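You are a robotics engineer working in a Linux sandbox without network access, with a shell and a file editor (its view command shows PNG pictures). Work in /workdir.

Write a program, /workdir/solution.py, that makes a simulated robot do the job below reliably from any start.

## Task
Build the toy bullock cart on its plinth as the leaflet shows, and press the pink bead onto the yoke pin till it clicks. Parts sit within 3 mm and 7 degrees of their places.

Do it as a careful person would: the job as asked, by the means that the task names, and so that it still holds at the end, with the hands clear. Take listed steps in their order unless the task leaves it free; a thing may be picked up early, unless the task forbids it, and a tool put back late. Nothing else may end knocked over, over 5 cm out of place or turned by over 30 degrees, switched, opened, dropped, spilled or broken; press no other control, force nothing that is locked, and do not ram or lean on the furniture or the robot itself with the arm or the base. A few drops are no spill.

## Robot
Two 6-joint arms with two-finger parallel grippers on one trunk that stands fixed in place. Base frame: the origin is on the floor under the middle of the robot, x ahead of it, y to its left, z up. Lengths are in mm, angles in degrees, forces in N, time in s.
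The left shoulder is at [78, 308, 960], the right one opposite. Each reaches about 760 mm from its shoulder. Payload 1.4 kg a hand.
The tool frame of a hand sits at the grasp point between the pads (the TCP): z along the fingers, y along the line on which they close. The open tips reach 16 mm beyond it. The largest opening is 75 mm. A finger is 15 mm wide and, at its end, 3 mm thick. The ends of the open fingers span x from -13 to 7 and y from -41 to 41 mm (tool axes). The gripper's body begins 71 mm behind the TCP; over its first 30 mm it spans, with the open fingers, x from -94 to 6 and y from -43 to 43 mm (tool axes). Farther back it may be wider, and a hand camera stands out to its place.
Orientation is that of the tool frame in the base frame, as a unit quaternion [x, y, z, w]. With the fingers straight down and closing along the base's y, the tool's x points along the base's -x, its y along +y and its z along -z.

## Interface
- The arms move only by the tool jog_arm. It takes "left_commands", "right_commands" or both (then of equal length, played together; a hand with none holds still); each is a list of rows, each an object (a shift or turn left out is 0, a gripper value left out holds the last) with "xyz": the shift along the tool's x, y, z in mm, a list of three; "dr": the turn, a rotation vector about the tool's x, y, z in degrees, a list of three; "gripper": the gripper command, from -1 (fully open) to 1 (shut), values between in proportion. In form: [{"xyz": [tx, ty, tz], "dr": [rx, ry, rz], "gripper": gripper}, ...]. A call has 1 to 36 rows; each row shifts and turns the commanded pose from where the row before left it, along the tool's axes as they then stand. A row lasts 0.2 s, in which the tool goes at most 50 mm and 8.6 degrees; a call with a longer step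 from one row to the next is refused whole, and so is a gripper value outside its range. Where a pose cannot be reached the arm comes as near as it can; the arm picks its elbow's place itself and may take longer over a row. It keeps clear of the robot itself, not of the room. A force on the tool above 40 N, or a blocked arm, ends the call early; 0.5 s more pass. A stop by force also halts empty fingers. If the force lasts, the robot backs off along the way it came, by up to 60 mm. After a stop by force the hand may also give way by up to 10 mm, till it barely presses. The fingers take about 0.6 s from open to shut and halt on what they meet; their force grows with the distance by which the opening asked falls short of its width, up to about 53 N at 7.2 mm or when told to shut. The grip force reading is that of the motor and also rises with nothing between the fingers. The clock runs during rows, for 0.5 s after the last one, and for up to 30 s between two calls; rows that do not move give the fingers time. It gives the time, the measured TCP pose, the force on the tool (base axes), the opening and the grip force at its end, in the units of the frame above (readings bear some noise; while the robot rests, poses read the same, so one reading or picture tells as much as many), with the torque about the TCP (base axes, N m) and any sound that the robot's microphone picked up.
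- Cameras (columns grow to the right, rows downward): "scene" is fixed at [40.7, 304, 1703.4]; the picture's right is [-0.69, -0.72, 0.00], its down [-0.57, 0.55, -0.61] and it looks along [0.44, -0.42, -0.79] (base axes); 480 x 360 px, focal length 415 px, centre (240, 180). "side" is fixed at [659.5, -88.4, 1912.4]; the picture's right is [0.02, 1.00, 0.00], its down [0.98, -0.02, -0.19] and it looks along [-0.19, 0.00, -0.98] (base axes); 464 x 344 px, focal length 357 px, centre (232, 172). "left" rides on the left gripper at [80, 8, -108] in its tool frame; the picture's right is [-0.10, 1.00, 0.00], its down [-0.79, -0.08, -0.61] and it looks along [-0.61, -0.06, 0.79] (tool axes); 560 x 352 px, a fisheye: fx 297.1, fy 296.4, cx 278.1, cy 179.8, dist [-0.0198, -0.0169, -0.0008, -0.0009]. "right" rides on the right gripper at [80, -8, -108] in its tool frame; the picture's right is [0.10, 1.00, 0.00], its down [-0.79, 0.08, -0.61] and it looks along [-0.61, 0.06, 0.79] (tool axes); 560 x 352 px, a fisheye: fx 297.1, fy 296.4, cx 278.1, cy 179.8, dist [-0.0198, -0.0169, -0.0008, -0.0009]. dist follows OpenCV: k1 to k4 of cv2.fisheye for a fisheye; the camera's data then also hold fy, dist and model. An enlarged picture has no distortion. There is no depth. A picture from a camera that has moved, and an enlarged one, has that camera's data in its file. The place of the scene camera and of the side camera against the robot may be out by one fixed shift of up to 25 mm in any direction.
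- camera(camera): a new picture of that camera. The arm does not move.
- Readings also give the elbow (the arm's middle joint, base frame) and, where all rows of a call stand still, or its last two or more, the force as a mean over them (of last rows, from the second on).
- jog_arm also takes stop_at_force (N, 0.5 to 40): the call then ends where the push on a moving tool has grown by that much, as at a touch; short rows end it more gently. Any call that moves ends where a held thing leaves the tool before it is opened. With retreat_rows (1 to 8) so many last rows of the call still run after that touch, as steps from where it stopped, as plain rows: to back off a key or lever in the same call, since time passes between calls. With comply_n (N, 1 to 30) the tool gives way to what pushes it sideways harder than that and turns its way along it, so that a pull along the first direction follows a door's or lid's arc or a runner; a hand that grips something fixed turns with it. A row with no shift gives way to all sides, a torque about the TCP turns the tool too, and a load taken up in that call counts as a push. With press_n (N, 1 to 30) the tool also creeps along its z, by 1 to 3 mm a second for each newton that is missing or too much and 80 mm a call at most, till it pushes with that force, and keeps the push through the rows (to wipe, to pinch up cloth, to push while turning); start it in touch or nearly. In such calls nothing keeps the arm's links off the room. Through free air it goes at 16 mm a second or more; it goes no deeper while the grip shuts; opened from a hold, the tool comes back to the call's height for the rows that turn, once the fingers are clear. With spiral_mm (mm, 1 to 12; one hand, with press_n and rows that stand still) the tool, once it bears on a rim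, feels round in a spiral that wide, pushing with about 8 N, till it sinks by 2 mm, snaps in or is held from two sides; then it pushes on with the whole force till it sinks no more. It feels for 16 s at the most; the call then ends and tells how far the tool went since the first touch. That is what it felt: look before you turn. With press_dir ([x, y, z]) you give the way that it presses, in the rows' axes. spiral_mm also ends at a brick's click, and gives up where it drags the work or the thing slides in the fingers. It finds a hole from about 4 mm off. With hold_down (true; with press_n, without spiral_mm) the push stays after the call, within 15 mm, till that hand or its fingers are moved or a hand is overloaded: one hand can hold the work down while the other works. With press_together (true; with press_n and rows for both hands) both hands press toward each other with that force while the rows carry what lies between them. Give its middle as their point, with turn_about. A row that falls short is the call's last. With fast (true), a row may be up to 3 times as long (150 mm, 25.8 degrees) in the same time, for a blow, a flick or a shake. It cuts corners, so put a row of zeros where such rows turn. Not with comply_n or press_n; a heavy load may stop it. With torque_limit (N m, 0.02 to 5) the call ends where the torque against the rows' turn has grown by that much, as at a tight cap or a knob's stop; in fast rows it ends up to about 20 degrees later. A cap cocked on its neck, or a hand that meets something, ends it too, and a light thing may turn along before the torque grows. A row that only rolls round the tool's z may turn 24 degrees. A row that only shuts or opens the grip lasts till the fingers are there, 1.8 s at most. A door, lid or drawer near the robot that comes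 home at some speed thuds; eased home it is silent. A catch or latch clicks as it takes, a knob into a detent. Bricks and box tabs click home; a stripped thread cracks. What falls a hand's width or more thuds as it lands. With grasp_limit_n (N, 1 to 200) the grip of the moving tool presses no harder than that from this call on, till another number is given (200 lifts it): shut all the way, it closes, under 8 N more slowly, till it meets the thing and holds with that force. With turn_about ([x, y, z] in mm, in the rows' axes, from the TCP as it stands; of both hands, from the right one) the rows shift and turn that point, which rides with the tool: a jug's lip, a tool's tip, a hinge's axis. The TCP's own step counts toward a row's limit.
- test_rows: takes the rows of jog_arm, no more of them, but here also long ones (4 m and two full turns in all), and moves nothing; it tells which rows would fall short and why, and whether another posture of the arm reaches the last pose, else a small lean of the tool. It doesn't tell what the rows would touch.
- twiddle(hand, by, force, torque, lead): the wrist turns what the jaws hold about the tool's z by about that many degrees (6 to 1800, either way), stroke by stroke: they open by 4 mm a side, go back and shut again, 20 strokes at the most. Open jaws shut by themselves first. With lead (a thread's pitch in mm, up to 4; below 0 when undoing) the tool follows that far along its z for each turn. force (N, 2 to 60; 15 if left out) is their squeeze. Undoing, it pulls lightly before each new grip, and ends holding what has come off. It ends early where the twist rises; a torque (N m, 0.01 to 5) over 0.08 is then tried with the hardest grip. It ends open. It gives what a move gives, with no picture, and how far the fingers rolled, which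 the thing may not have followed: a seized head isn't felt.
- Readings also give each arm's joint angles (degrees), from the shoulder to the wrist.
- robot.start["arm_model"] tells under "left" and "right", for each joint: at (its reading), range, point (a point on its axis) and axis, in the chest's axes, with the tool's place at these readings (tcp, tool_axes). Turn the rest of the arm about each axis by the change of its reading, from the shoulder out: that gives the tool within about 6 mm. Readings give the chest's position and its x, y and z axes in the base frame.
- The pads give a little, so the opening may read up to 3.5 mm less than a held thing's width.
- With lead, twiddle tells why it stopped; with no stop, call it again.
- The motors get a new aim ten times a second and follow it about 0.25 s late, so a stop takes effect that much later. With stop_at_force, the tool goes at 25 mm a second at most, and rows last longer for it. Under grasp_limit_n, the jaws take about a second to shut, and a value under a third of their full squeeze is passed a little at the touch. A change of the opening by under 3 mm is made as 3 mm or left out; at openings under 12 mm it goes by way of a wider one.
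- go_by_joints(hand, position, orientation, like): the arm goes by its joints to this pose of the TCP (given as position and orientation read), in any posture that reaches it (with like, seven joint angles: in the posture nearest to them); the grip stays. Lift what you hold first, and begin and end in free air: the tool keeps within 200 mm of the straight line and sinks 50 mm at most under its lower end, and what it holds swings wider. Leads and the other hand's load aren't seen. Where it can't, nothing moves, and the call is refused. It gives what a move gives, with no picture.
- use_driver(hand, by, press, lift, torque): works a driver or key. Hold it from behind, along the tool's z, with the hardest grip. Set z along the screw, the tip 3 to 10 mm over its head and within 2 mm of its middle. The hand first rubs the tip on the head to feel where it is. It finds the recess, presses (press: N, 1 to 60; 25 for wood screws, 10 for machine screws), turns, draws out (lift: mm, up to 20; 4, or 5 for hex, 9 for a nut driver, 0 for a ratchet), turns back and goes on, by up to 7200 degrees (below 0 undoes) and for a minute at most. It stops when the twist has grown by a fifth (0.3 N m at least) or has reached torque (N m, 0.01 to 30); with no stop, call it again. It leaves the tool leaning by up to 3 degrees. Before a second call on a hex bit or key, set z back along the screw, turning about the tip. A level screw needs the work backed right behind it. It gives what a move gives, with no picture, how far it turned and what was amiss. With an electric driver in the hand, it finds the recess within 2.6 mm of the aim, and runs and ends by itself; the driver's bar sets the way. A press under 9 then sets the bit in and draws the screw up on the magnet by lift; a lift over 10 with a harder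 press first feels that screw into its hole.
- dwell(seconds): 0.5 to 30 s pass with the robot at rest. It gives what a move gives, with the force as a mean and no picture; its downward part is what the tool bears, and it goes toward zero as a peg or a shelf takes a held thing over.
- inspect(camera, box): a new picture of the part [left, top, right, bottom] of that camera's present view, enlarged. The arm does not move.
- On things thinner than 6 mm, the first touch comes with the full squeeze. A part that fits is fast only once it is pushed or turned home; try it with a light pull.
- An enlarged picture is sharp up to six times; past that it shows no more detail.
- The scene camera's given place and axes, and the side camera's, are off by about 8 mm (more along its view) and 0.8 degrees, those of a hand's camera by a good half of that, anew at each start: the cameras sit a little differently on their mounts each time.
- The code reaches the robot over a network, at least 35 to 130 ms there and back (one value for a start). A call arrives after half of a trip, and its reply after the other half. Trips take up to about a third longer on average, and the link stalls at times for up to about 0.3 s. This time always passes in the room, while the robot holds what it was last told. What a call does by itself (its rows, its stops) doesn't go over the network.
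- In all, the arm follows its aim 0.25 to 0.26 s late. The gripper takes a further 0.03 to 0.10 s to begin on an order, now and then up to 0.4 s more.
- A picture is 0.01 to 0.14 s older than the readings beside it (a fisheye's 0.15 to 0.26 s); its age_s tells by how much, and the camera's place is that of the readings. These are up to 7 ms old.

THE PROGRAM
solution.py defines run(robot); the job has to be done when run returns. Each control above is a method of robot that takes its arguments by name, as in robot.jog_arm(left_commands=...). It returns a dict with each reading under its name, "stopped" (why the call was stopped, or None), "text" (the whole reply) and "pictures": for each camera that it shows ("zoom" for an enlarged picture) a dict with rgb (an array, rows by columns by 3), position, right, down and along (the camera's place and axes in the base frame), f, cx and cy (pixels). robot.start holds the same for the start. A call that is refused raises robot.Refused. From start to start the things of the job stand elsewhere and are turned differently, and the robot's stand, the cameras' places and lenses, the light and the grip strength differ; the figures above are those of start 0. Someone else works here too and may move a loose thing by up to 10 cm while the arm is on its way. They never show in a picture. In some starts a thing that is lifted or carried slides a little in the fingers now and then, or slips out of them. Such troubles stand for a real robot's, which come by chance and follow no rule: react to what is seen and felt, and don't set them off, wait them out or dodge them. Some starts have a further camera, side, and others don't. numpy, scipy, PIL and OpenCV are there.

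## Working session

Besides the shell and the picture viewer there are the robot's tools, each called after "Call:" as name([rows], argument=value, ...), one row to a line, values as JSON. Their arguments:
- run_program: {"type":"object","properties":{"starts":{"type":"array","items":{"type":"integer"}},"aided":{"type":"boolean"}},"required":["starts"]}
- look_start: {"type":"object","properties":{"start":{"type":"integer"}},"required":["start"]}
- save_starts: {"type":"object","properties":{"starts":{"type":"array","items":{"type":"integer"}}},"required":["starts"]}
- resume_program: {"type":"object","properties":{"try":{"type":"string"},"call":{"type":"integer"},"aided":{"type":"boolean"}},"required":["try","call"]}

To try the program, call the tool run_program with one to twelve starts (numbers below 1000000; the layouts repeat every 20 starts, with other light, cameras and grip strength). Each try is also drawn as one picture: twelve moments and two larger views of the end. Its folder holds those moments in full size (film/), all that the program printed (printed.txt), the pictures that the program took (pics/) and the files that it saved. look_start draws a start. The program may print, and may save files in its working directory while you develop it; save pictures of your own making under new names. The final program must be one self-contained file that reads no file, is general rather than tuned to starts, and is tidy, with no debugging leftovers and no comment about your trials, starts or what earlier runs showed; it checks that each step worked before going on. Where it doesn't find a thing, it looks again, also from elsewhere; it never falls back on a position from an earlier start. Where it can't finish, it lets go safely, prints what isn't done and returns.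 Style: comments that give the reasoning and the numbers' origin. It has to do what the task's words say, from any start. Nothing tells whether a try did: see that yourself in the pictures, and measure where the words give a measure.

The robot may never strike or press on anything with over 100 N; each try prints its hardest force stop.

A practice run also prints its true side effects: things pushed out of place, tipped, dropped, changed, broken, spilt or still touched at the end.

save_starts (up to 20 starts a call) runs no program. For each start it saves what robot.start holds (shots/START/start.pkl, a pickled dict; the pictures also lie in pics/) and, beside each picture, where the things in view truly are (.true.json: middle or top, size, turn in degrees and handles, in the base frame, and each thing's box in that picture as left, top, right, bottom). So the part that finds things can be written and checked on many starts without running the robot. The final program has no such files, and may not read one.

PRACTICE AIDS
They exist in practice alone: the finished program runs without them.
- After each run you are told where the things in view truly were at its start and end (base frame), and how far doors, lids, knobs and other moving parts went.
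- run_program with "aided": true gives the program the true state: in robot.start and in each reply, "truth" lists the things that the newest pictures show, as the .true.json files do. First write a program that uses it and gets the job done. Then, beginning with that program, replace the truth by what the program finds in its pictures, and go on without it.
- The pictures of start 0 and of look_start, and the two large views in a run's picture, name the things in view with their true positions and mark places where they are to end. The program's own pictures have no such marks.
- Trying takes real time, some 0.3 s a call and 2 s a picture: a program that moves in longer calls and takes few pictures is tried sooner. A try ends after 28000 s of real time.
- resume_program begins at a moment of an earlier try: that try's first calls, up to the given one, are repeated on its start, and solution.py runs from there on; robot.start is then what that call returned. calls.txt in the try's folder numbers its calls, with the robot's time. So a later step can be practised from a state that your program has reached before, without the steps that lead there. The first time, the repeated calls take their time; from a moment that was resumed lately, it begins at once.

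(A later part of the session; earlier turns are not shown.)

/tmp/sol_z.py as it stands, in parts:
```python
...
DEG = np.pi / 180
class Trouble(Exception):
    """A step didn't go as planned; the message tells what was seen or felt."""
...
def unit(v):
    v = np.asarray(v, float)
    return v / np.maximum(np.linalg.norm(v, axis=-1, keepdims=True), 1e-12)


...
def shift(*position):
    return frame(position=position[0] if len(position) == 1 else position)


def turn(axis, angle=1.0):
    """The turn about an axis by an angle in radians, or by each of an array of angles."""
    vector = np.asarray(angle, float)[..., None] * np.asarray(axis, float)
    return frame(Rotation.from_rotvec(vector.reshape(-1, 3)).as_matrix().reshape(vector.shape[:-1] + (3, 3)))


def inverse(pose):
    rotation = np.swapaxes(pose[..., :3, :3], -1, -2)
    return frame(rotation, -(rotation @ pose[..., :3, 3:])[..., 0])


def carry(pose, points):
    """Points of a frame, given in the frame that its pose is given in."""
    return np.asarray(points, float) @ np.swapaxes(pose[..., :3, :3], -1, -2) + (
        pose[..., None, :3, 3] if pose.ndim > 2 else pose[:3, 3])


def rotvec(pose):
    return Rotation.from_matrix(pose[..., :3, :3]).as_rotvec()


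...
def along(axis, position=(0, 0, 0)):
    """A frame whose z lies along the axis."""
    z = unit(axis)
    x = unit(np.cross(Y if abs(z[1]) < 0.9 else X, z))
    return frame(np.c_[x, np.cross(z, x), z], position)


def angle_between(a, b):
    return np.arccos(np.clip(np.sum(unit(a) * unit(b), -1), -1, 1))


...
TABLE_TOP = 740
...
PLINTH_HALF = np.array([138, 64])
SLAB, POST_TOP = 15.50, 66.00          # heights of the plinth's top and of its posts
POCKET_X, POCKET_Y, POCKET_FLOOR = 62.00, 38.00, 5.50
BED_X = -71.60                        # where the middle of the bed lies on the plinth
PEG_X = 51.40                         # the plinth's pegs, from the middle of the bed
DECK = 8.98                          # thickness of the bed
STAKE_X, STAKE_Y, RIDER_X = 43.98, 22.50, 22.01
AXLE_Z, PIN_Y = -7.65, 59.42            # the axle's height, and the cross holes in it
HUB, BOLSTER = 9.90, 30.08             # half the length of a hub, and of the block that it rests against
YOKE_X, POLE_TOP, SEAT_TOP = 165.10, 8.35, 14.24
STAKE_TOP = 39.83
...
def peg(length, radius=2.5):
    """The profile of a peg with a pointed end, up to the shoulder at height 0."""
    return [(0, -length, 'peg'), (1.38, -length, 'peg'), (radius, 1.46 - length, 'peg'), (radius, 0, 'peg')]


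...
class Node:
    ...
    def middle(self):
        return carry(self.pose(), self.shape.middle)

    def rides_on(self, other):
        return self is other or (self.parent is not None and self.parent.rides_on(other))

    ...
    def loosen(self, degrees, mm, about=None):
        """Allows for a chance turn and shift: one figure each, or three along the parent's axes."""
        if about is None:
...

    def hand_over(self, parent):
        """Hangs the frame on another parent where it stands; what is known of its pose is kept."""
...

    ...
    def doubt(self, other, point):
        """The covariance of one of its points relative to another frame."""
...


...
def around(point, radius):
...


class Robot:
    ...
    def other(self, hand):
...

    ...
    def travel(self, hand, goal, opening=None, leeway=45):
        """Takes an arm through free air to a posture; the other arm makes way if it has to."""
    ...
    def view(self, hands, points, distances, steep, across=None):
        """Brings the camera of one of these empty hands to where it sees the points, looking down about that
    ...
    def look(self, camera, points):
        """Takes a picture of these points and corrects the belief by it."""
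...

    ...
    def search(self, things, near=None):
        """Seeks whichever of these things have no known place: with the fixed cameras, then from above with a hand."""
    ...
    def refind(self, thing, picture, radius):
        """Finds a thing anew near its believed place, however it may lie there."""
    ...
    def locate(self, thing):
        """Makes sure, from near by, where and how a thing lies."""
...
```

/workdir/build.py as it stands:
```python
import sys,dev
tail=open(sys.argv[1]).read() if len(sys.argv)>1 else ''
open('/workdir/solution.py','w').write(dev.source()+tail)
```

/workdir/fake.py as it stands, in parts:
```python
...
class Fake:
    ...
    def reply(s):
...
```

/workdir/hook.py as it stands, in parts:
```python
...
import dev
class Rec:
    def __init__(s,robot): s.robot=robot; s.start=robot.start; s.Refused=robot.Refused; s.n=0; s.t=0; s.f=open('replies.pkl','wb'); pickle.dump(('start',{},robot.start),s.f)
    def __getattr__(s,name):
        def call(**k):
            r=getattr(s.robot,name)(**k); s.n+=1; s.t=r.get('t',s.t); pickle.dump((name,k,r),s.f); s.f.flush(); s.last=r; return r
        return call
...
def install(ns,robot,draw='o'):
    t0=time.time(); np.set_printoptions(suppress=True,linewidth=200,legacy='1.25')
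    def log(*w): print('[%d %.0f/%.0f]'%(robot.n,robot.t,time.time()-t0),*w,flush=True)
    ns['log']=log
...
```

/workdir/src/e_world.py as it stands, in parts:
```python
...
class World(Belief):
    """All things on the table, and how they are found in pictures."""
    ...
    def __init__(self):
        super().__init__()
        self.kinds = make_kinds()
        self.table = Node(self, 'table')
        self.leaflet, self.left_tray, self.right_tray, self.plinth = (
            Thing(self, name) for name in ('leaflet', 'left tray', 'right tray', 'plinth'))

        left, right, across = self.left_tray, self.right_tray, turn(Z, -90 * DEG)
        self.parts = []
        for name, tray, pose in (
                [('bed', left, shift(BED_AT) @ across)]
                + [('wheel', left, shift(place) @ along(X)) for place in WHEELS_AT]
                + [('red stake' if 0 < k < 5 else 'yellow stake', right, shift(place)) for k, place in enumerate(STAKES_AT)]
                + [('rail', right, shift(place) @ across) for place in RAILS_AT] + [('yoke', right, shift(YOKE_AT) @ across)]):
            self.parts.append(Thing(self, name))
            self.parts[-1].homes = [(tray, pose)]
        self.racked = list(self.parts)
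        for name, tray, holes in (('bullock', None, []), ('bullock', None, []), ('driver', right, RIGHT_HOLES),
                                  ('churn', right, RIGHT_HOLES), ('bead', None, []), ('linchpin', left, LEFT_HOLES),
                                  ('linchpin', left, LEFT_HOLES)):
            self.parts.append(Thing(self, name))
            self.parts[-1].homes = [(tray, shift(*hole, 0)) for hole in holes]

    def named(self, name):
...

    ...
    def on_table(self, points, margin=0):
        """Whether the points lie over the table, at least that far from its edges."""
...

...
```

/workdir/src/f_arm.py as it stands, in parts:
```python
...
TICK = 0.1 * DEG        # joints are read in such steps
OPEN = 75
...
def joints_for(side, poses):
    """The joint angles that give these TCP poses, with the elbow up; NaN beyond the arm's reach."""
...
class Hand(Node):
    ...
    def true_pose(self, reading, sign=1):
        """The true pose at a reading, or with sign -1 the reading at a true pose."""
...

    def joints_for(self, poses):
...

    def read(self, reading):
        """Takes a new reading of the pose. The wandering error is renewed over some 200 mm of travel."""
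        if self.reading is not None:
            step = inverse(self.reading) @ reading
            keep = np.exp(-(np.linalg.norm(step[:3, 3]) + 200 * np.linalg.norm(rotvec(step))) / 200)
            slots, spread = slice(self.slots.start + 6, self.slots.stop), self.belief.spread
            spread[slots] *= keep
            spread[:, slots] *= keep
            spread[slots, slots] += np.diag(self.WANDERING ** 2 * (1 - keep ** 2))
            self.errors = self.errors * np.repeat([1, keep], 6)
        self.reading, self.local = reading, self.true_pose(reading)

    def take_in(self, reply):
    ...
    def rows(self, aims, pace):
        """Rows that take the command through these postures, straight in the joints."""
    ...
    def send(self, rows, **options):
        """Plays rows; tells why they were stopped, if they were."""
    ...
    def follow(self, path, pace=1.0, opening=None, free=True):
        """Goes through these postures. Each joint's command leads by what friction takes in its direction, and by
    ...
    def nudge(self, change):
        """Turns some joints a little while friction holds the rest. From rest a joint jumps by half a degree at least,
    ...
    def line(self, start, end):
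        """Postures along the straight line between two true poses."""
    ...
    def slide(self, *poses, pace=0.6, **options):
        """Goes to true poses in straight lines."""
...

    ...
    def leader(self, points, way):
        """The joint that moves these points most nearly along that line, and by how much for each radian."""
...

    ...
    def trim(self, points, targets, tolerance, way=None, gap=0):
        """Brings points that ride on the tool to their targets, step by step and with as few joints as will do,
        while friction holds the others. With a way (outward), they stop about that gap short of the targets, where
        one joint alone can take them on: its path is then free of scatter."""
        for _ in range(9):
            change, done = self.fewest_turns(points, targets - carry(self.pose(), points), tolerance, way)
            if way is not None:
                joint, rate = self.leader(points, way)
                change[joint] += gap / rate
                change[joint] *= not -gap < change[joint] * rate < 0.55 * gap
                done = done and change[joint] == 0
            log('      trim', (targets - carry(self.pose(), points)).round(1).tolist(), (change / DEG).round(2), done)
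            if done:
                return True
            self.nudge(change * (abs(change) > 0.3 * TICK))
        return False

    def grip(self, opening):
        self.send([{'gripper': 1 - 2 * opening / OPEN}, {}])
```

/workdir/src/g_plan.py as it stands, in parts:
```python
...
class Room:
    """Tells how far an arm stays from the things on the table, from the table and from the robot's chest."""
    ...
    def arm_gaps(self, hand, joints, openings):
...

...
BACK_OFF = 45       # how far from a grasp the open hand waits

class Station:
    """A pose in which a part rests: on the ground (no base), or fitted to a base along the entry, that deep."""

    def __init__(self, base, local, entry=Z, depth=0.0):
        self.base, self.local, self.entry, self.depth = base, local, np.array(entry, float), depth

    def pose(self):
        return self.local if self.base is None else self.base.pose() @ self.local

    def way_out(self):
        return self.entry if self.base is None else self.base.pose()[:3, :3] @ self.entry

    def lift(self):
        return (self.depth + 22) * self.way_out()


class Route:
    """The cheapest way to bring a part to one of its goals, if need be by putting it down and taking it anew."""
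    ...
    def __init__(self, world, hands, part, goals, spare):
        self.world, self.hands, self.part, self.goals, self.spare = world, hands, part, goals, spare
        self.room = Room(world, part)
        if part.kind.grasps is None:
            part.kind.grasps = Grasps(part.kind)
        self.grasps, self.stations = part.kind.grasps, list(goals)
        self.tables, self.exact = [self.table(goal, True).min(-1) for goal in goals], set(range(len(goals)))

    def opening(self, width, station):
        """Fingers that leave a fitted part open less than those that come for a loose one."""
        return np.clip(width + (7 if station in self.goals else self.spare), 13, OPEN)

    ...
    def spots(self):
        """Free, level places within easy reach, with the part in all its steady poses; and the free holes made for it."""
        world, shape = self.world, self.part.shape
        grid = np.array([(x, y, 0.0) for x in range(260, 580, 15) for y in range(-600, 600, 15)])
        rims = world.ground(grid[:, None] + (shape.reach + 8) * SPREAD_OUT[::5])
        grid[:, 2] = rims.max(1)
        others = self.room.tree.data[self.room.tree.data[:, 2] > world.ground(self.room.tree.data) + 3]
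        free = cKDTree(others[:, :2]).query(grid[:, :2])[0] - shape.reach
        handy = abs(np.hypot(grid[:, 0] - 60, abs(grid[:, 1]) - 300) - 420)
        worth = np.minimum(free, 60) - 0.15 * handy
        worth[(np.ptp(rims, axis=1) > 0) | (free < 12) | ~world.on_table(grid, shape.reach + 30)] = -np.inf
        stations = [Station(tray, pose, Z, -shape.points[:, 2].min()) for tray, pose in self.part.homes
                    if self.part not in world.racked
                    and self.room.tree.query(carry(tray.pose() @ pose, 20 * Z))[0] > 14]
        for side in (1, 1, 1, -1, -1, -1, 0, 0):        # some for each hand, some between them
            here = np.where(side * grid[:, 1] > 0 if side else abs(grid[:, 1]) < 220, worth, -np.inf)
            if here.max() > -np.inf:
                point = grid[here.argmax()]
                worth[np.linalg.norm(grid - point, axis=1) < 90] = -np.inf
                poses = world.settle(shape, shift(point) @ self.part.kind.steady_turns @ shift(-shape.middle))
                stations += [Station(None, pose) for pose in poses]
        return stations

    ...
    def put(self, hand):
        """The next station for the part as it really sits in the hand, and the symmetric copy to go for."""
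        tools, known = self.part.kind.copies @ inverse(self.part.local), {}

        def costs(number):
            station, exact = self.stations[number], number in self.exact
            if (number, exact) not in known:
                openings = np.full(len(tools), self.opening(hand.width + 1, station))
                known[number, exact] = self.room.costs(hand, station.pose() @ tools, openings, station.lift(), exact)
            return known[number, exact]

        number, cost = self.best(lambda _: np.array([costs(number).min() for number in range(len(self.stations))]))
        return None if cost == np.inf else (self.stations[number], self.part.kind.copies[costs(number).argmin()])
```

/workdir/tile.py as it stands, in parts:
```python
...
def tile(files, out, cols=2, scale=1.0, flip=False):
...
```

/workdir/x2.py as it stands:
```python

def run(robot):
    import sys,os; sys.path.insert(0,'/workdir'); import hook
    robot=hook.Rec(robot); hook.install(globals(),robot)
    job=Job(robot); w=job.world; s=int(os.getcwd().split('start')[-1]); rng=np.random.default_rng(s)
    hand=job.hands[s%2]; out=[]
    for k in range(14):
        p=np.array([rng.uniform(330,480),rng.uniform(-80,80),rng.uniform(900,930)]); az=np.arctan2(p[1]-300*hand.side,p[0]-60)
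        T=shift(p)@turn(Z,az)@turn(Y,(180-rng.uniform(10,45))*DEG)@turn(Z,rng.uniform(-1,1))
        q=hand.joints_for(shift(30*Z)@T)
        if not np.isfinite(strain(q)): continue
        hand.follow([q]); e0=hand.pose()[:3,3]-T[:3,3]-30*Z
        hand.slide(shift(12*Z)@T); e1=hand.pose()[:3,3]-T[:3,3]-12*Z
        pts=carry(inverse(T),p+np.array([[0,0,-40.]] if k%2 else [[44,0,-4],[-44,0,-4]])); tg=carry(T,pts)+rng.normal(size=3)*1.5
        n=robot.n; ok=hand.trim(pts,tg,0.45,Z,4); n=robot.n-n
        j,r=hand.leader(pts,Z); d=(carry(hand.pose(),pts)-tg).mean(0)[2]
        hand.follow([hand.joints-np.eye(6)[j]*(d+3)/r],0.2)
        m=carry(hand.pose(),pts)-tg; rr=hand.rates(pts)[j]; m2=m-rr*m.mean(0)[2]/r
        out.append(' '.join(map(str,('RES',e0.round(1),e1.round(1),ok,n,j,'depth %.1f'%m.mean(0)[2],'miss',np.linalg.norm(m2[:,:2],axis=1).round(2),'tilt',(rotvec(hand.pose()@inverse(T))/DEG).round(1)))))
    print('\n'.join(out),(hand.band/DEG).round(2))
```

```bash
cd /workdir && python - <<'EOF'
def sub(f,a,b,n=1):
    s=open('src/'+f).read(); assert s.count(a)>=1,(f,a); open('src/'+f,'w').write(s.replace(a,b) if n==0 else s.replace(a,b,n))
sub('g_plan.py','''    """A pose in which a part rests: on the ground (no base), or fitted to a base along the entry, that deep."""

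    def __init__(self, base, local, entry=Z, depth=0.0):
        self.base, self.local, self.entry, self.depth = base, local, np.array(entry, float), depth
''','''    """A pose in which a part rests: on the ground (no base), or fitted to a base along its own z, that deep.
    The tips are the points of the part that go in first; unless given, the end of a peg."""

    def __init__(self, base, local, depth=0.0, tips=None):
        self.base, self.local, self.depth = base, local, depth
        self.tips = np.array([-depth * Z] if tips is None else tips, float)
''')
sub('g_plan.py','''        return self.entry if self.base is None else self.base.pose()[:3, :3] @ self.entry
''','''        return Z if self.base is None else self.pose()[:3, 2]

    def mouths(self):
        """Where the tips are as they first touch."""
        return carry(self.pose(), self.tips + self.depth * Z)
''')
sub('g_plan.py','''Station(tray, pose, Z, -shape.points[:, 2].min())''','''Station(tray, pose, -shape.points[:, 2].min())''')
sub('g_plan.py','''        worth[(np.ptp(rims, axis=1) > 0) | (free < 12) | ~world.on_table(grid, shape.reach + 30)] = -np.inf
''','''        worth[(np.ptp(rims, axis=1) > 0) | (free < 12) | ~world.on_table(grid, shape.reach + 30)] = -np.inf
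        for pose in world.plinth.pose(), world.plinth_place:
            worth[outside_cart(carry(inverse(pose), grid)) < shape.reach + 15] = -np.inf
''')
sub('g_plan.py','''        tools, known = self.part.kind.copies @ inverse(self.part.local), {}
''','''        tools, known, self.room = self.part.kind.copies @ inverse(self.part.local), {}, Room(self.world, self.part)
''')
sub('g_plan.py','''class Station:''','''def outside_cart(points):
    """How far points (in the plinth's frame) lie outside the plinth and the lanes along which the wheels come."""
    flat = points[..., :2]
    return np.minimum((abs(flat) - PLINTH_HALF).max(-1), (abs(flat - (BED_X, 0)) - (25, 95)).max(-1))


class Station:''')
sub('g_plan.py','''        self.grasps, self.stations = part.kind.grasps, list(goals)
''','''        if goals is None:       # anywhere out of the way
            spots = self.spots()
            self.goals = goals = spots[::len(spots) // 17 + 1]
        self.grasps, self.stations = part.kind.grasps, list(goals)
''')
sub('g_plan.py','''(7 if station in self.goals else self.spare)''','''(7 if station in self.goals and station.depth else self.spare)''')
sub('f_arm.py','''        for _ in range(9):
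            change, done''','''        start = carry(self.pose(), points)
        for _ in range(9):
            change, done''')
sub('f_arm.py','''                return True
            self.nudge(change * (abs(change) > 0.3 * TICK))
        return False
''','''                break
            self.nudge(change * (abs(change) > 0.3 * TICK))
        return np.linalg.norm(carry(self.pose(), points) - start, axis=1).max()
''')
sub('f_arm.py','''its path is then free of scatter."""''','''its path is then free of scatter. Returns how far they were moved."""''')
sub('f_arm.py','''            keep = np.exp(-(np.linalg.norm(step[:3, 3]) + 200 * np.linalg.norm(rotvec(step))) / 200)
            slots, spread = slice(self.slots.start + 6, self.slots.stop), self.belief.spread
            spread[slots] *= keep
            spread[:, slots] *= keep
            spread[slots, slots] += np.diag(self.WANDERING ** 2 * (1 - keep ** 2))
            self.errors = self.errors * np.repeat([1, keep], 6)
        self.reading, self.local = reading, self.true_pose(reading)
''','''            self.wander(np.linalg.norm(step[:3, 3]) + 200 * np.linalg.norm(rotvec(step)))
        self.reading, self.local = reading, self.true_pose(reading)

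    def wander(self, travel):
        keep, slots, spread = np.exp(-travel / 200), slice(self.slots.start + 6, self.slots.stop), self.belief.spread
        spread[slots] *= keep
        spread[:, slots] *= keep
        spread[slots, slots] += np.diag(self.WANDERING ** 2 * (1 - keep ** 2))
        self.errors = self.errors * np.repeat([1, keep], 6)
''')
sub('f_arm.py','''    def grip(self, opening):
        self.send([{'gripper': 1 - 2 * opening / OPEN}, {}])
''','''    def grip(self, opening):
        """Opens or shuts the fingers, once the command is back at the joints so that the arm no longer pushes."""
        rows, self.aim = self.rows([self.joints], 1), self.joints.copy()
        self.send(rows + [{'gripper': 1 - 2 * opening / OPEN}, {}])

    def press(self, way, force, seconds, **options):
        """Lets the robot push along a line."""
        return self.send([{}] * int(seconds / 0.2), press_n=force, press_dir=(way @ self.pose()[:3, :3]).tolist(), **options)
''')
sub('e_world.py','''        self.racked = list(self.parts)
''','''        self.racked, self.plinth_place = list(self.parts), np.eye(4)
''')
open('src/i_job.py','w').write('''

# ---------------------------------------------------------------- picking and fitting

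class Fitter(Robot):
    def span(self, hand, part):
        """Points that a picture of the part at the fingertips has to hold."""
        return np.vstack([carry(part.pose(), part.shape.extremes), around(part.middle(), 45), around(hand.pose()[:3, 3], 40)])

    def confirm(self, hand, part):
        """Looks at a part by the fingertips; it has to be about where it is believed to be."""
        if self.look(hand.camera, self.span(hand, part)).support.get(part, 0) < 0.8 * World.SURE:
            part.checked = False
            raise Trouble(f'the {part.name} is not where it was')

    def pick(self, part, goals):
        """Takes a part in a way that leads to one of its goals. Returns the hand and the route."""
        self.locate(part)
        rest = Station(None, part.pose(), 0 if part.parent is None else 12)
        for spare in (14, 8):
            route = Route(self.world, self.hands, part, goals, spare)
            choice = route.pick(rest, 0)
            if choice:
                break
        else:
            raise Trouble(f'there is no way to take the {part.name} to its place')
        hand, number, grasp = choice
        width = route.grasps.widths[number]

        def tool(gap=0):
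            return part.pose() @ grasp @ shift(-gap * Z)

        log('pick', part.name, hand.name, 'cost %.1f' % route.cost, 'direct' if route.next in route.goals else 'via', 'w %.1f' % width,
            'at', tool()[:3, 3].round(), 'z', tool()[:3, 2].round(2), 'grasp', grasp[:3, 3].round(), 'q', (hand.joints_for(tool()) / DEG).round())
        self.travel(hand, hand.joints_for(tool(BACK_OFF)), route.opening(width, None))
        part.loosen(1.5, 0.7)
        self.confirm(hand, part)
        aside = np.linalg.norm((inverse(hand.pose()) @ tool())[:2, 3]) > 3
        hand.slide(*[tool(0.8 * BACK_OFF)] * int(aside), tool(3))
        for _ in range(3):
            part.loosen(1, 0.3)
            self.confirm(hand, part)
            if hand.trim(np.zeros((1, 3)), tool()[None, :3, 3], 1.3) < 5:
                break
        aside = (inverse(hand.pose()) @ tool())[1, 3]
        log('  grasp error', (inverse(hand.pose()) @ tool())[:3, 3].round(1), (rotvec(inverse(hand.pose()) @ tool()) / DEG).round(1))
        hand.grip(0)
        log('  width', hand.width)
        if not -4.5 < hand.width - width < 2.5:
            part.checked = False
            raise Trouble(f'the fingers closed to {hand.width:.0f} mm on the {part.name}, not to {width:.0f} mm')
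        part.hand_over(hand)
        part.local, hand.held = shift(-aside * Y) @ part.local, part
        part.loosen(2.5, np.array([0.6, 1, 0.6]))
        hand.slide(shift(35 * Z) @ hand.pose(), pace=0.3)
        self.confirm(hand, part)
        log('  in hand', (part.local @ grasp)[:3, 3].round(1), (rotvec(part.local @ grasp) / DEG).round(1))
        return hand, route

    def put_down(self, hand, station, copy):
        part = hand.held

        def tool(gap):
            return shift(gap * Z) @ station.pose() @ copy @ inverse(part.local)

        self.travel(hand, hand.joints_for(tool(25)))
        self.look(hand.camera, around(part.middle(), part.shape.reach + 80))
        hand.slide(tool(-2), pace=0.3, free=False)
        self.release(hand, None)
        part.checked = False
        self.refind(part, self.look(hand.camera, around(part.middle(), part.shape.reach + 40)), 45)

    def release(self, hand, base):
        """Opens the fingers as far as there is room for, and draws them back."""
        part, hand.held = hand.held, None
        part.hand_over(base)
        openings = np.clip(hand.width + np.array([20, 14, 9]), 13, OPEN)
        gaps = Room(self.world, part).arm_gaps(hand, np.tile(hand.joints, (3, 1)), openings)
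        hand.grip(openings[np.argmax(np.minimum(gaps, 2.5))])
        hand.slide(hand.pose() @ shift(-BACK_OFF * Z), pace=0.4)
        part.loosen(3, 2)

    def shaken(self, hand):
        """After a touch, the hand may have bent, the part slid in it, the plinth shifted and the bed rocked."""
        hand.wander(30)
        if hand.held is not None:
            hand.held.loosen(1.5, 0.5)
        self.world.plinth.loosen(np.array([0.05, 0.05, 1]), np.array([1.5, 1.5, 0.05]))
        for part in self.world.parts:
            if part.rides_on(self.world.plinth):
                part.loosen(0.7, 0.15)

    def fit_in(self, hand, station, copy):
        """Fits the held part while its own camera and that of the other hand watch from two sides."""
        part, tips, cameras = hand.held, carry(inverse(copy), station.tips), [hand.camera]

        def tool(gap):
            return shift(gap * station.way_out()) @ station.pose() @ copy @ inverse(part.local)

        def miss():
            """Where the tips are, from their seats and along the station's axes."""
            return carry(inverse(station.pose()) @ part.pose(), tips) - station.tips

        def watch():
            for camera in cameras:
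                self.look(camera, np.vstack([around(station.mouths().mean(0), 55), carry(part.pose(), part.shape.extremes)]))
                log('   miss', miss().round(2).tolist(), (rotvec(inverse(station.pose() @ copy) @ part.pose()) / DEG).round(1),
                    'sd', np.sqrt(np.diag(part.doubt(station.base, station.mouths()[0]))).round(2))

        log('fit', part.name, 'at', station.pose()[:3, 3].round(), 'z', tool(0)[:3, 2].round(2), 'q', (hand.joints_for(tool(0)) / DEG).round())
        self.travel(hand, hand.joints_for(tool(station.depth + 25)))
        part.loosen(1, 0.3)
        self.look(hand.camera, np.vstack([around(station.mouths().mean(0), 90), self.span(hand, part)]))
        for attempt in range(4):
            hand.slide(tool(station.depth + 11), pace=0.3)
            if len(cameras) == 1:
                points = np.vstack([station.mouths() + gap * station.way_out() for gap in (2, 8)])
                helper = self.view([self.other(hand)], points, (170, 220, 280), 35, unit(points[0] - hand.camera.pose()[:3, 3]))
                cameras += [] if helper is None else [helper.camera]
            for _ in range(4):
                watch()
                if hand.trim(carry(part.local, tips), station.mouths(), 0.45, station.way_out(), 4) < 1:
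                    break
            joint, rate = hand.leader(carry(part.local, tips), station.way_out())
            hand.follow([hand.joints - np.eye(6)[joint] * (miss()[:, 2].mean() - station.depth + 2.5) / rate], 0.2, free=False)
            log('   drove', miss().round(2).tolist(), hand.force)
            hand.slide(tool(-3), pace=0.15, free=False)
            log('   pushed', miss().round(2).tolist(), hand.force)
            self.shaken(hand)
            watch()
            if part.name == 'bead' or miss()[:, 2].max() > 0.5 * station.depth:
                hand.press(-station.way_out(), 30 if part.name == 'bead' else 8, 5, **({} if miss()[:, 2].max() < station.depth - 2 else {'spiral_mm': 3}))
                log('   pressed', miss().round(2).tolist(), hand.reply['stopped'], hand.reply['text'][-400:].replace('\\n', ' | '))
                self.shaken(hand)
                watch()
            if miss()[:, 2].max() < 0.5 * station.depth:
                break
        else:
            raise Trouble(f'the {part.name} does not go in')
        self.release(hand, station.base)
        self.shaken(hand)
        watch()
        if np.linalg.norm(miss(), axis=1).max() > 2.2 or angle_between(part.pose()[:3, 2], (station.pose() @ copy)[:3, 2]) > 5 * DEG:
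            raise Trouble(f'the {part.name} does not sit right')

    def bring(self, part, goals):
        """Takes a part to one of the goals, if need be by way of other places. Returns that goal."""
        for _ in range(5):
            hand = part.parent
            hand, route = (hand, Route(self.world, self.hands, part, goals, 14)) if hand in self.hands else self.pick(part, goals)
            choice = route.put(hand)
            if choice is None:
                raise Trouble(f'there is no place for the {part.name} as it is held')
            (self.fit_in if choice[0].depth else self.put_down)(hand, *choice)
            if choice[0] in route.goals:
                return choice[0]
        raise Trouble(f'the {part.name} got no nearer to its place')


# ---------------------------------------------------------------- the job

def leaflet_steps(world):
    """The parts in the leaflet's order, each with its places."""
    plinth, bed, sides = world.plinth, world.named('bed')[0], (1, -1)

    def pair(x):
        return [(x, 0, 0), (-x, 0, 0)]

    def on_deck(xs, ys):
        return [Station(bed, shift(x, y, DECK), 9) for x in xs for y in ys]

    stakes = np.multiply(STAKE_Y, sides)
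    return [('bullock', [Station(plinth, shift(POCKET_X, side * POCKET_Y, POCKET_FLOOR), SLAB - POCKET_FLOOR, pair(34)) for side in sides]),
            ('bed', [Station(plinth, shift(BED_X, 0, POST_TOP), 8.7, pair(PEG_X))]),
            ('wheel', [Station(bed, along(side * Y, (0, side * (BOLSTER + HUB + 0.5), AXLE_Z)), 40, [-HUB * Z]) for side in sides]),
            ('linchpin', [Station(bed, shift(0, side * PIN_Y, AXLE_Z + 4.87), 11) for side in sides]),
            ('driver', on_deck([RIDER_X], [0])),
            ('churn', on_deck([-RIDER_X], [0])),
            ('yellow stake', on_deck([0], stakes)),
            ('red stake', on_deck([STAKE_X, -STAKE_X], stakes)),
            ('rail', [Station(bed, shift(0, y, DECK + STAKE_TOP), 12.2, pair(STAKE_X)) for y in stakes]),
            ('yoke', [Station(bed, shift(YOKE_X, 0, POLE_TOP) @ turn(Z, 90 * DEG), 16.6, pair(20))]),
            ('bead', [Station(bed, shift(YOKE_X, 0, 15), 10, [(0, 0, 0)])])]


class Job(Fitter):
    def __init__(self, robot):
        super().__init__(robot)
        self.steps, self.fitted, self.plinth_ready = leaflet_steps(self.world), {}, False

    def loose_parts(self):
        return [part for part in self.world.parts if part not in self.world.racked]

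    def survey(self):
        world = self.world
        if not self.search([world.left_tray, world.right_tray, world.plinth] + self.loose_parts()):
            log('not all found')
        for part in self.loose_parts():
            self.locate(part)

    def choose_plinth_place(self):
        """Where both arms reach the bed, and one the yoke, without stretching; the trays have to stay clear."""
        world = self.world
        x, y, yaw = (grid.ravel() for grid in np.meshgrid(np.arange(340, 620, 10), np.arange(-200, 160, 10), np.arange(-180, 180, 10)))
        poses = shift(np.c_[x, y, np.full(len(x), TABLE_TOP)]) @ turn(Z, yaw * DEG)
        costs = np.zeros(len(poses))
        for place, side, weight in ((BED_X, 1, 2), (BED_X, -1, 2), (BED_X + YOKE_X, -1, 1), (BED_X + YOKE_X, 1, 0.3)):
            distance = np.linalg.norm((poses @ (place, 0, 0, 1))[:, :2] - (60, 300 * side), axis=1)
            costs += weight * (np.maximum(0, distance - 470) / 50) ** 2
        corners = carry(poses, [(*(PLINTH_HALF * (a, b)), 0) for a in (1, -1) for b in (1, -1)])
        costs[~world.on_table(corners, 12).all(1)] = np.inf
        fixed = np.vstack([carry(thing.pose(), thing.shape.points[::7]) for thing in (world.left_tray, world.right_tray, world.leaflet)
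                           if thing in world.scenery])
        fixed = fixed[fixed[:, 2] < TABLE_TOP + 14]
        loose = [carry(part.pose(), part.shape.extremes) for part in self.loose_parts()]
        best = (np.inf, None)
        for k in np.argsort(costs):
            if costs[k] >= best[0]:
                break
            gap = outside_cart(carry(inverse(poses[k]), fixed)).min()
            if gap > 8:
                crowded = sum(outside_cart(carry(inverse(poses[k]), points)).min() < 14 for points in loose)
                best = min(best, (costs[k] + 5 * np.exp(-gap / 14) + 3 * crowded, k))
        world.plinth_place = world.plinth.pose() if best[1] is None else poses[best[1]]
        log('plinth to', world.plinth_place[:3, 3].round(), yaw[best[1]], 'cost', best[0])

    def place_plinth(self):
        world = self.world
        for part in self.loose_parts():
            if outside_cart(carry(inverse(world.plinth_place) @ part.pose(), part.shape.extremes)).min() < 14:
                self.bring(part, None)
        self.bring(world.plinth, [Station(None, world.plinth_place)])
        self.plinth_ready = True

    def add_part(self, name, stations):
        free = [station for station in stations if station not in self.fitted]
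        parts = [part for part in self.world.named(name) if part not in self.fitted.values()]
        part = min(parts, key=lambda part: (part.parent not in self.hands + [free[0].base], part.middle()[0]))
        self.fitted[self.bring(part, free)] = part

    def recover(self):
        """Gets both hands into free air."""
        for hand in self.hands:
            if hand.pose()[2, 3] < TABLE_TOP + 170:
                if hand.held is None:
                    hand.grip(np.clip(hand.width + 9, 13, OPEN))
                    hand.slide(hand.pose() @ shift(-BACK_OFF * Z), pace=0.4)

    def attempt(self, action, *arguments):
        for _ in range(3):
            try:
                return action(*arguments)
            except Trouble as trouble:
                log('TROUBLE', trouble)
                self.recover()
        raise Trouble('it was tried three times')

    def build(self):
        if not self.plinth_ready:
            self.attempt(self.survey)
            self.choose_plinth_place()
            self.attempt(self.place_plinth)
        for name, stations in self.steps:
            while not all(station in self.fitted for station in stations):
                checkpoint(self)
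                self.attempt(self.add_part, name, stations)


def log(*words):
    print(*words)


def checkpoint(job):
    pass
''')
open('x3.py','w').write('''

def run(robot):
    import sys; sys.path.insert(0,'/workdir'); import hook
    hook.main(globals(),robot)
''')
open('hook.py','a').write('''

import io,types,traceback,json,glob
def dump(ns,job,path):
    class P(pickle.Pickler):
        def persistent_id(s,o):
            if isinstance(o,(Rec,Replay)): return ('robot',)
            if isinstance(o,type) and ns.get(o.__name__) is o and o.__module__==ns['Job'].__module__: return ('class',o.__name__)
            for k,v in named.items():
                if o is v: return ('obj',k)
        def reducer_override(s,o):
            if type(o).__module__==ns['Job'].__module__ and ns.get(type(o).__name__) is type(o):
                return (blank,(type(o),),o.__dict__)
            return NotImplemented
    w=job.world; named={}
    for k,v in w.kinds.items(): named['k'+k]=v; named['s'+k]=v.shape
    ids={id(v):k for k,v in named.items()}
    def pid(s,o):
        if isinstance(o,(Rec,Replay)): return ('robot',)
        if isinstance(o,type) and ns.get(o.__name__) is o and o.__module__==ns['Job'].__module__: return ('class',o.__name__)
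        if id(o) in ids: return ('obj',ids[id(o)])
    P.persistent_id=pid
    P(open(path,'wb')).dump(job)
def blank(c): return object.__new__(c)
def load(ns,robot,path):
    kinds=ns['make_kinds']()
    class U(pickle.Unpickler):
        def persistent_load(s,p):
            if p[0]=='robot': return robot
            if p[0]=='class': return ns[p[1]]
            return kinds[p[1][1:]] if p[1][0]=='k' else kinds[p[1][1:]].shape
    return U(open(path,'rb')).load()
def main(ns,robot,draw='o'):
    robot=Rec(robot); log=install(ns,robot,draw); os.makedirs('ck',exist_ok=True); job=None
    t=robot.start.get('t',0)
    if t>0:   # resumed: take the checkpoint with this robot time
        for f in sorted(glob.glob('/workdir/runs/*/ck/*.json'),reverse=True):
            c=json.load(open(f))
            if c['start']==os.getcwd().split('start')[-1] and abs(c['t']-t)<0.06:
                job=load(ns,robot,f[:-5]+'.pkl'); robot.n=c['n']; robot.t=t; log('resumed',f); break
        else: print('no checkpoint for t',t); return
    def checkpoint(job):
        dump(ns,job,'ck/%04d.pkl'%robot.n); json.dump(dict(t=robot.t,n=robot.n,start=os.getcwd().split('start')[-1]),open('ck/%04d.json'%robot.n,'w')); log('CHECKPOINT',robot.n,len(job.fitted))
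    ns['checkpoint']=checkpoint
    job=job or ns['Job'](robot)
    try: ns.get('experiment',ns['Job'].build)(job); end='DONE'
    except Exception as e: traceback.print_exc(file=LOG[0]); end='FAILED %r'%e
    log(end); print(end,'fitted',len(job.fitted),'calls',robot.n,'t %.0f'%robot.t)
''')
s=open('hook.py').read()
s=s.replace('''    def log(*w): print('[%d %.0f/%.0f]'%(robot.n,robot.t,time.time()-t0),*w,flush=True)''','''    LOG[:]=[open('log.txt','w')]
    def log(*w):
        print('[%d %.0f/%.0f]'%(robot.n,robot.t,time.time()-t0),*w,flush=True,file=LOG[0])
        if w and w[0]=='TROUBLE': print(robot.n,*w[1:])''').replace('class Rec:','LOG=[]\nclass Rec:')
open('hook.py','w').write(s)
EOF
timeout 500 python fake.py x3.py 1; grep -v "look\|trim\|find" runs/fake_start1/log.txt | cut -c1-200 | head -50
```

```text
61 the bullock does not sit right
84 the bullock does not sit right
109 the bullock does not sit right
FAILED Trouble('it was tried three times') fitted 0 calls 111 t 143
[20 27/26] plinth to [430. -40. 740.] -80 cost 2.9487422714718465
[22 31/30] pick plinth right cost 0.7 direct w 15.8 at [553. -44. 804.] z [ 0.5  -0.03 -0.87] grasp [-19.  -0.  64.] q [ 29.  58.  61.  33. -15.  29.]
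[28 39/31]   grasp error [ 0.4 -0.1  0. ] [ 0.1  0.8 -0.6]
[29 40/31]   width 14.832044410695595
[31 42/32]   in hand [ 0.3  0.1 -0. ] [ 0.1  0.7 -0.6]
[37 52/34] CHECKPOINT 37 0
[37 52/36] pick bullock right cost 0.3 direct w 28.2 at [ 531. -459.  807.] z [ 0.21 -0.16 -0.97] grasp [-12.   1.  50.] q [-22.  48.  78.  38.  -2.  85.]
[44 63/37]   grasp error [-0.2 -0.  -0.3] [0.8 0.6 0.1]
[45 64/37]   width 27.519636903924656
[47 66/38]   in hand [-0.2  0.1 -0.2] [0.8 0.6 0.1]
[47 66/38] fit bullock at [ 398. -111.  745.] z [-0.29  0.06 -0.96] q [ 30.  52.  73.  66.  12. -70.]
[51 75/42]    miss [[0.45, 0.81, 20.26], [0.45, 1.02, 20.2]] [ 0.3 -0.  -0.2] sd [0.19 0.5  0.81]
[54 78/42]    miss [[-1.1, 3.23, 17.56], [-1.1, 3.18, 18.04]] [0.5 0.4 0. ] sd [0.16 0.47 0.77]
[56 81/42]    drove [[0.76, -1.94, 6.36], [0.76, -1.96, 6.21]] [0. 0. 0.]
[57 82/42]    pushed [[1.24, 1.21, -3.67], [1.24, 1.18, -3.77]] [0. 0. 0.]
[58 82/43]    miss [[1.52, 1.0, -3.44], [1.52, 0.97, -3.61]] [ 0.2 -0.1  0. ] sd [0.17 0.2  0.27]
[61 86/43]    miss [[1.59, 1.04, -3.45], [1.59, 0.98, -3.68]] [ 0.2 -0.2  0. ] sd [0.22 0.24 0.4 ]
[61 86/43] TROUBLE the bullock does not sit right
[63 90/44] pick bullock right cost 0.0 direct w 28.2 at [ 398. -100.  792.] z [-0.02  0.1  -0.99] grasp [-12.   0.  51.] q [ 33.  39.  96.  40.   6. -67.]
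[68 95/46]   grasp error [ 0.1  0.2 -0.6] [-0.3  0.1  0.3]
[69 97/46]   width 27.49809112700481
[71 98/47]   in hand [ 0.1 -0.1 -0.5] [-0.2  0.1  0.4]
[71 98/47] fit bullock at [473. -97. 745.] z [-0.02  0.11 -0.99] q [ 29.  54.  68.  54.   6. -70.]
[75 103/49]    miss [[1.14, -1.66, 20.53], [1.14, -1.73, 20.28]] [-0.2 -0.2  0.1] sd [0.17 0.28 0.29]
[78 105/50]    miss [[-0.84, 3.25, 17.07], [-0.84, 3.25, 17.33]] [ 0.5  0.2 -0. ] sd [0.14 0.24 0.26]
[79 107/50]    drove [[0.78, -1.39, 6.18], [0.78, -1.38, 5.9]] [0. 0. 0.]
[80 108/50]    pushed [[0.41, -0.33, -3.75], [0.41, -0.33, -3.69]] [0. 0. 0.]
[81 108/51]    miss [[0.43, -0.44, -3.74], [0.43, -0.49, -3.6]] [-0.   0.1  0. ] sd [0.15 0.24 0.28]
[84 112/51]    miss [[0.38, -0.39, -3.57], [0.38, -0.49, -3.36]] [0.1 0.2 0.1] sd [0.14 0.38 0.48]
[84 112/51] TROUBLE the bullock does not sit right
[86 116/52] pick bullock right cost 0.1 direct w 27.3 at [ 474. -106.  792.] z [-0.02  0.11 -0.99] grasp [ 8.  0. 51.] q [ 27.  53.  71.  53.   7. -72.]
[91 121/54]   grasp error [-0.2 -0.8  0.6] [0.  0.2 0.4]
[92 123/54]   width 27.680015987753613
[94 124/55]   in hand [-0.2  0.1  0.5] [0.1 0.2 0.4]
[94 124/55] fit bullock at [473. -97. 745.] z [-0.02  0.11 -0.99] q [ 27.  53.  70.  53.   7. -73.]
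[98 127/57]    miss [[-0.07, 0.5, 20.62], [-0.07, 0.46, 20.54]] [ 0.1 -0.1  0. ] sd [0.16 0.28 0.28]
[103 132/57]    miss [[-0.83, 3.06, 16.71], [-0.83, 2.76, 16.87]] [0.5 0.1 0.3] sd [0.14 0.25 0.25]
[104 134/57]    drove [[0.33, -0.69, 8.1], [0.33, -0.98, 7.89]] [0. 0. 0.]
[105 135/57]    pushed [[-0.32, 1.04, -3.52], [-0.32, 1.21, -3.44]] [0. 0. 0.]
[106 135/58]    miss [[-0.23, 1.02, -3.39], [-0.23, 1.38, -3.39]] [ 0.3 -0.  -0.3] sd [0.17 0.24 0.25]
[109 139/59]    miss [[-0.03, 1.04, -3.31], [-0.03, 1.35, -3.28]] [ 0.1  0.  -0.3] sd [0.16 0.31 0.39]
[109 139/59] TROUBLE the bullock does not sit right
Traceback (most recent call last):
  File "/workdir/hook.py", line 91, in main
    try: ns.get('experiment',ns['Job'].build)(job); end='DONE'
         ~~~~~~~~~~~~~~~~~~~~~~~~~~~~~~~~~~~~^^^^^
  File "solution.py", line 2109, in build
    self.attempt(self.add_part, name, stations)
    ~~~~~~~~~~~~^^^^^^^^^^^^^^^^^^^^^^^^^^^^^^^
  File "solution.py", line 2099, in attempt
```

```bash
cd /workdir && python build.py x3.py
```

```text
(no output)
```

Call:
run_program(starts=[1,3])

```text
start 1: the program ran to its end; ended at 612 s after 363 calls; force stops 0; side effects: cart bullock is still touched; picture: runs/022_start1/film.png
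truly, at the start (base frame, mm): cart plinth middle [547.0, -51.0, 777.0], turned -168.0 degrees; brass linchpin middle [442.0, 191.0, 761.0], turned -15.0 degrees; cart side rail middle [550.0, -269.0, 768.0], turned -85.0 degrees; cart wheel middle [492.0, 226.0, 785.0], turned -86.0 degrees; cart wheel middle [484.0, 350.0, 785.0], turned -86.0 degrees; brass linchpin middle [537.0, 113.0, 755.0], turned -44.0 degrees; cart side rail middle [594.0, -266.0, 768.0], turned -85.0 degrees; red cart stake middle [446.0, -286.0, 777.0], turned 95.0 degrees; wooden bullock middle [702.0, -401.0, 798.0], turned -39.0 degrees; yellow cart stake middle [442.0, -236.0, 777.0], turned 95.0 degrees; red cart stake middle [450.0, -336.0, 777.0], turned 95.0 degrees; red cart stake middle [491.0, -232.0, 777.0], turned 95.0 degrees; cart bed middle [603.0, 295.0, 782.0], turned -86.0 degrees; yellow cart stake middle [500.0, -332.0, 777.0], turned 95.0 degrees; red cart stake middle [495.0, -282.0, 777.0], turned 95.0 degrees; toy milk churn middle [349.0, -358.0, 752.0], turned 55.0 degrees
truly, at the end (base frame, mm): cart plinth middle [408.0, -59.0, 777.0], turned -90.0 degrees; brass linchpin middle [448.0, 192.0, 760.0], turned -16.0 degrees; cart side rail middle [550.0, -269.0, 768.0], turned -85.0 degrees; cart wheel middle [492.0, 226.0, 785.0], turned -86.0 degrees; cart wheel middle [484.0, 351.0, 785.0], turned -86.0 degrees; brass linchpin middle [537.0, 113.0, 755.0], turned -44.0 degrees; cart side rail middle [595.0, -266.0, 768.0], turned -85.0 degrees; red cart stake middle [446.0, -286.0, 777.0], turned 95.0 degrees; wooden bullock middle [702.0, -401.0, 798.0], turned -39.0 degrees; yellow cart stake middle [441.0, -236.0, 777.0], turned 95.0 degrees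; red cart stake middle [450.0, -336.0, 777.0], turned 95.0 degrees; red cart stake middle [491.0, -232.0, 777.0], turned 95.0 degrees; cart bed middle [603.0, 296.0, 782.0], turned -86.0 degrees; yellow cart stake middle [500.0, -332.0, 777.0], turned 95.0 degrees; red cart stake middle [496.0, -282.0, 777.0], turned 95.0 degrees; toy milk churn middle [349.0, -358.0, 752.0], turned 55.0 degrees
80 the bullock does not sit right
214 the bullock does not go in
363 the bullock does not go in
FAILED Trouble('it was tried three times') fitted 0 calls 363 t 612

start 3: the program ran to its end; ended at 517 s after 344 calls; force stops 0; side effects: none; picture: runs/022_start3/film.png
truly, at the start (base frame, mm): cart plinth middle [536.0, -126.0, 777.0], turned 179.0 degrees; brass linchpin middle [503.0, 370.0, 755.0], turned -48.0 degrees; cart side rail middle [503.0, -316.0, 768.0], turned -91.0 degrees; cart wheel middle [495.0, 156.0, 785.0], turned -90.0 degrees; cart wheel middle [495.0, 281.0, 785.0], turned -90.0 degrees; brass linchpin middle [469.0, 56.0, 755.0], turned -153.0 degrees; cart side rail middle [548.0, -317.0, 768.0], turned -91.0 degrees; red cart stake middle [398.0, -323.0, 777.0], turned 89.0 degrees; wooden bullock middle [642.0, -453.0, 798.0], turned -12.0 degrees; yellow cart stake middle [398.0, -273.0, 777.0], turned 89.0 degrees; red cart stake middle [397.0, -373.0, 777.0], turned 89.0 degrees; red cart stake middle [448.0, -273.0, 777.0], turned 89.0 degrees; cart bed middle [610.0, 218.0, 782.0], turned -90.0 degrees; yellow cart stake middle [447.0, -373.0, 777.0], turned 89.0 degrees; red cart stake middle [448.0, -323.0, 777.0], turned 89.0 degrees; toy milk churn middle [695.0, -544.0, 768.0], turned 173.0 degrees
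truly, at the end (base frame, mm): cart plinth middle [500.0, -118.0, 777.0], turned -155.0 degrees; brass linchpin middle [503.0, 370.0, 755.0], turned -48.0 degrees; cart side rail middle [503.0, -316.0, 768.0], turned -91.0 degrees; cart wheel middle [495.0, 156.0, 785.0], turned -90.0 degrees; cart wheel middle [495.0, 281.0, 785.0], turned -90.0 degrees; brass linchpin middle [469.0, 56.0, 755.0], turned -153.0 degrees; cart side rail middle [548.0, -317.0, 768.0], turned -91.0 degrees; red cart stake middle [398.0, -323.0, 777.0], turned 89.0 degrees; wooden bullock middle [642.0, -453.0, 798.0], turned -12.0 degrees; yellow cart stake middle [398.0, -273.0, 777.0], turned 89.0 degrees; red cart stake middle [397.0, -373.0, 777.0], turned 89.0 degrees; red cart stake middle [448.0, -273.0, 777.0], turned 89.0 degrees; cart bed middle [610.0, 218.0, 782.0], turned -90.0 degrees; yellow cart stake middle [447.0, -373.0, 777.0], turned 89.0 degrees; red cart stake middle [448.0, -323.0, 777.0], turned 89.0 degrees; toy milk churn middle [695.0, -544.0, 768.0], turned 173.0 degrees
46 the right arm was stopped on its way: stopped in row 7 (right hand): the held thing left the tool; the commanded pose is now the measured one
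106 the bullock does not sit right
156 the bullock does not sit right
340 the bullock does not sit right
FAILED Trouble('it was tried three times') fitted 0 calls 344 t 517
```

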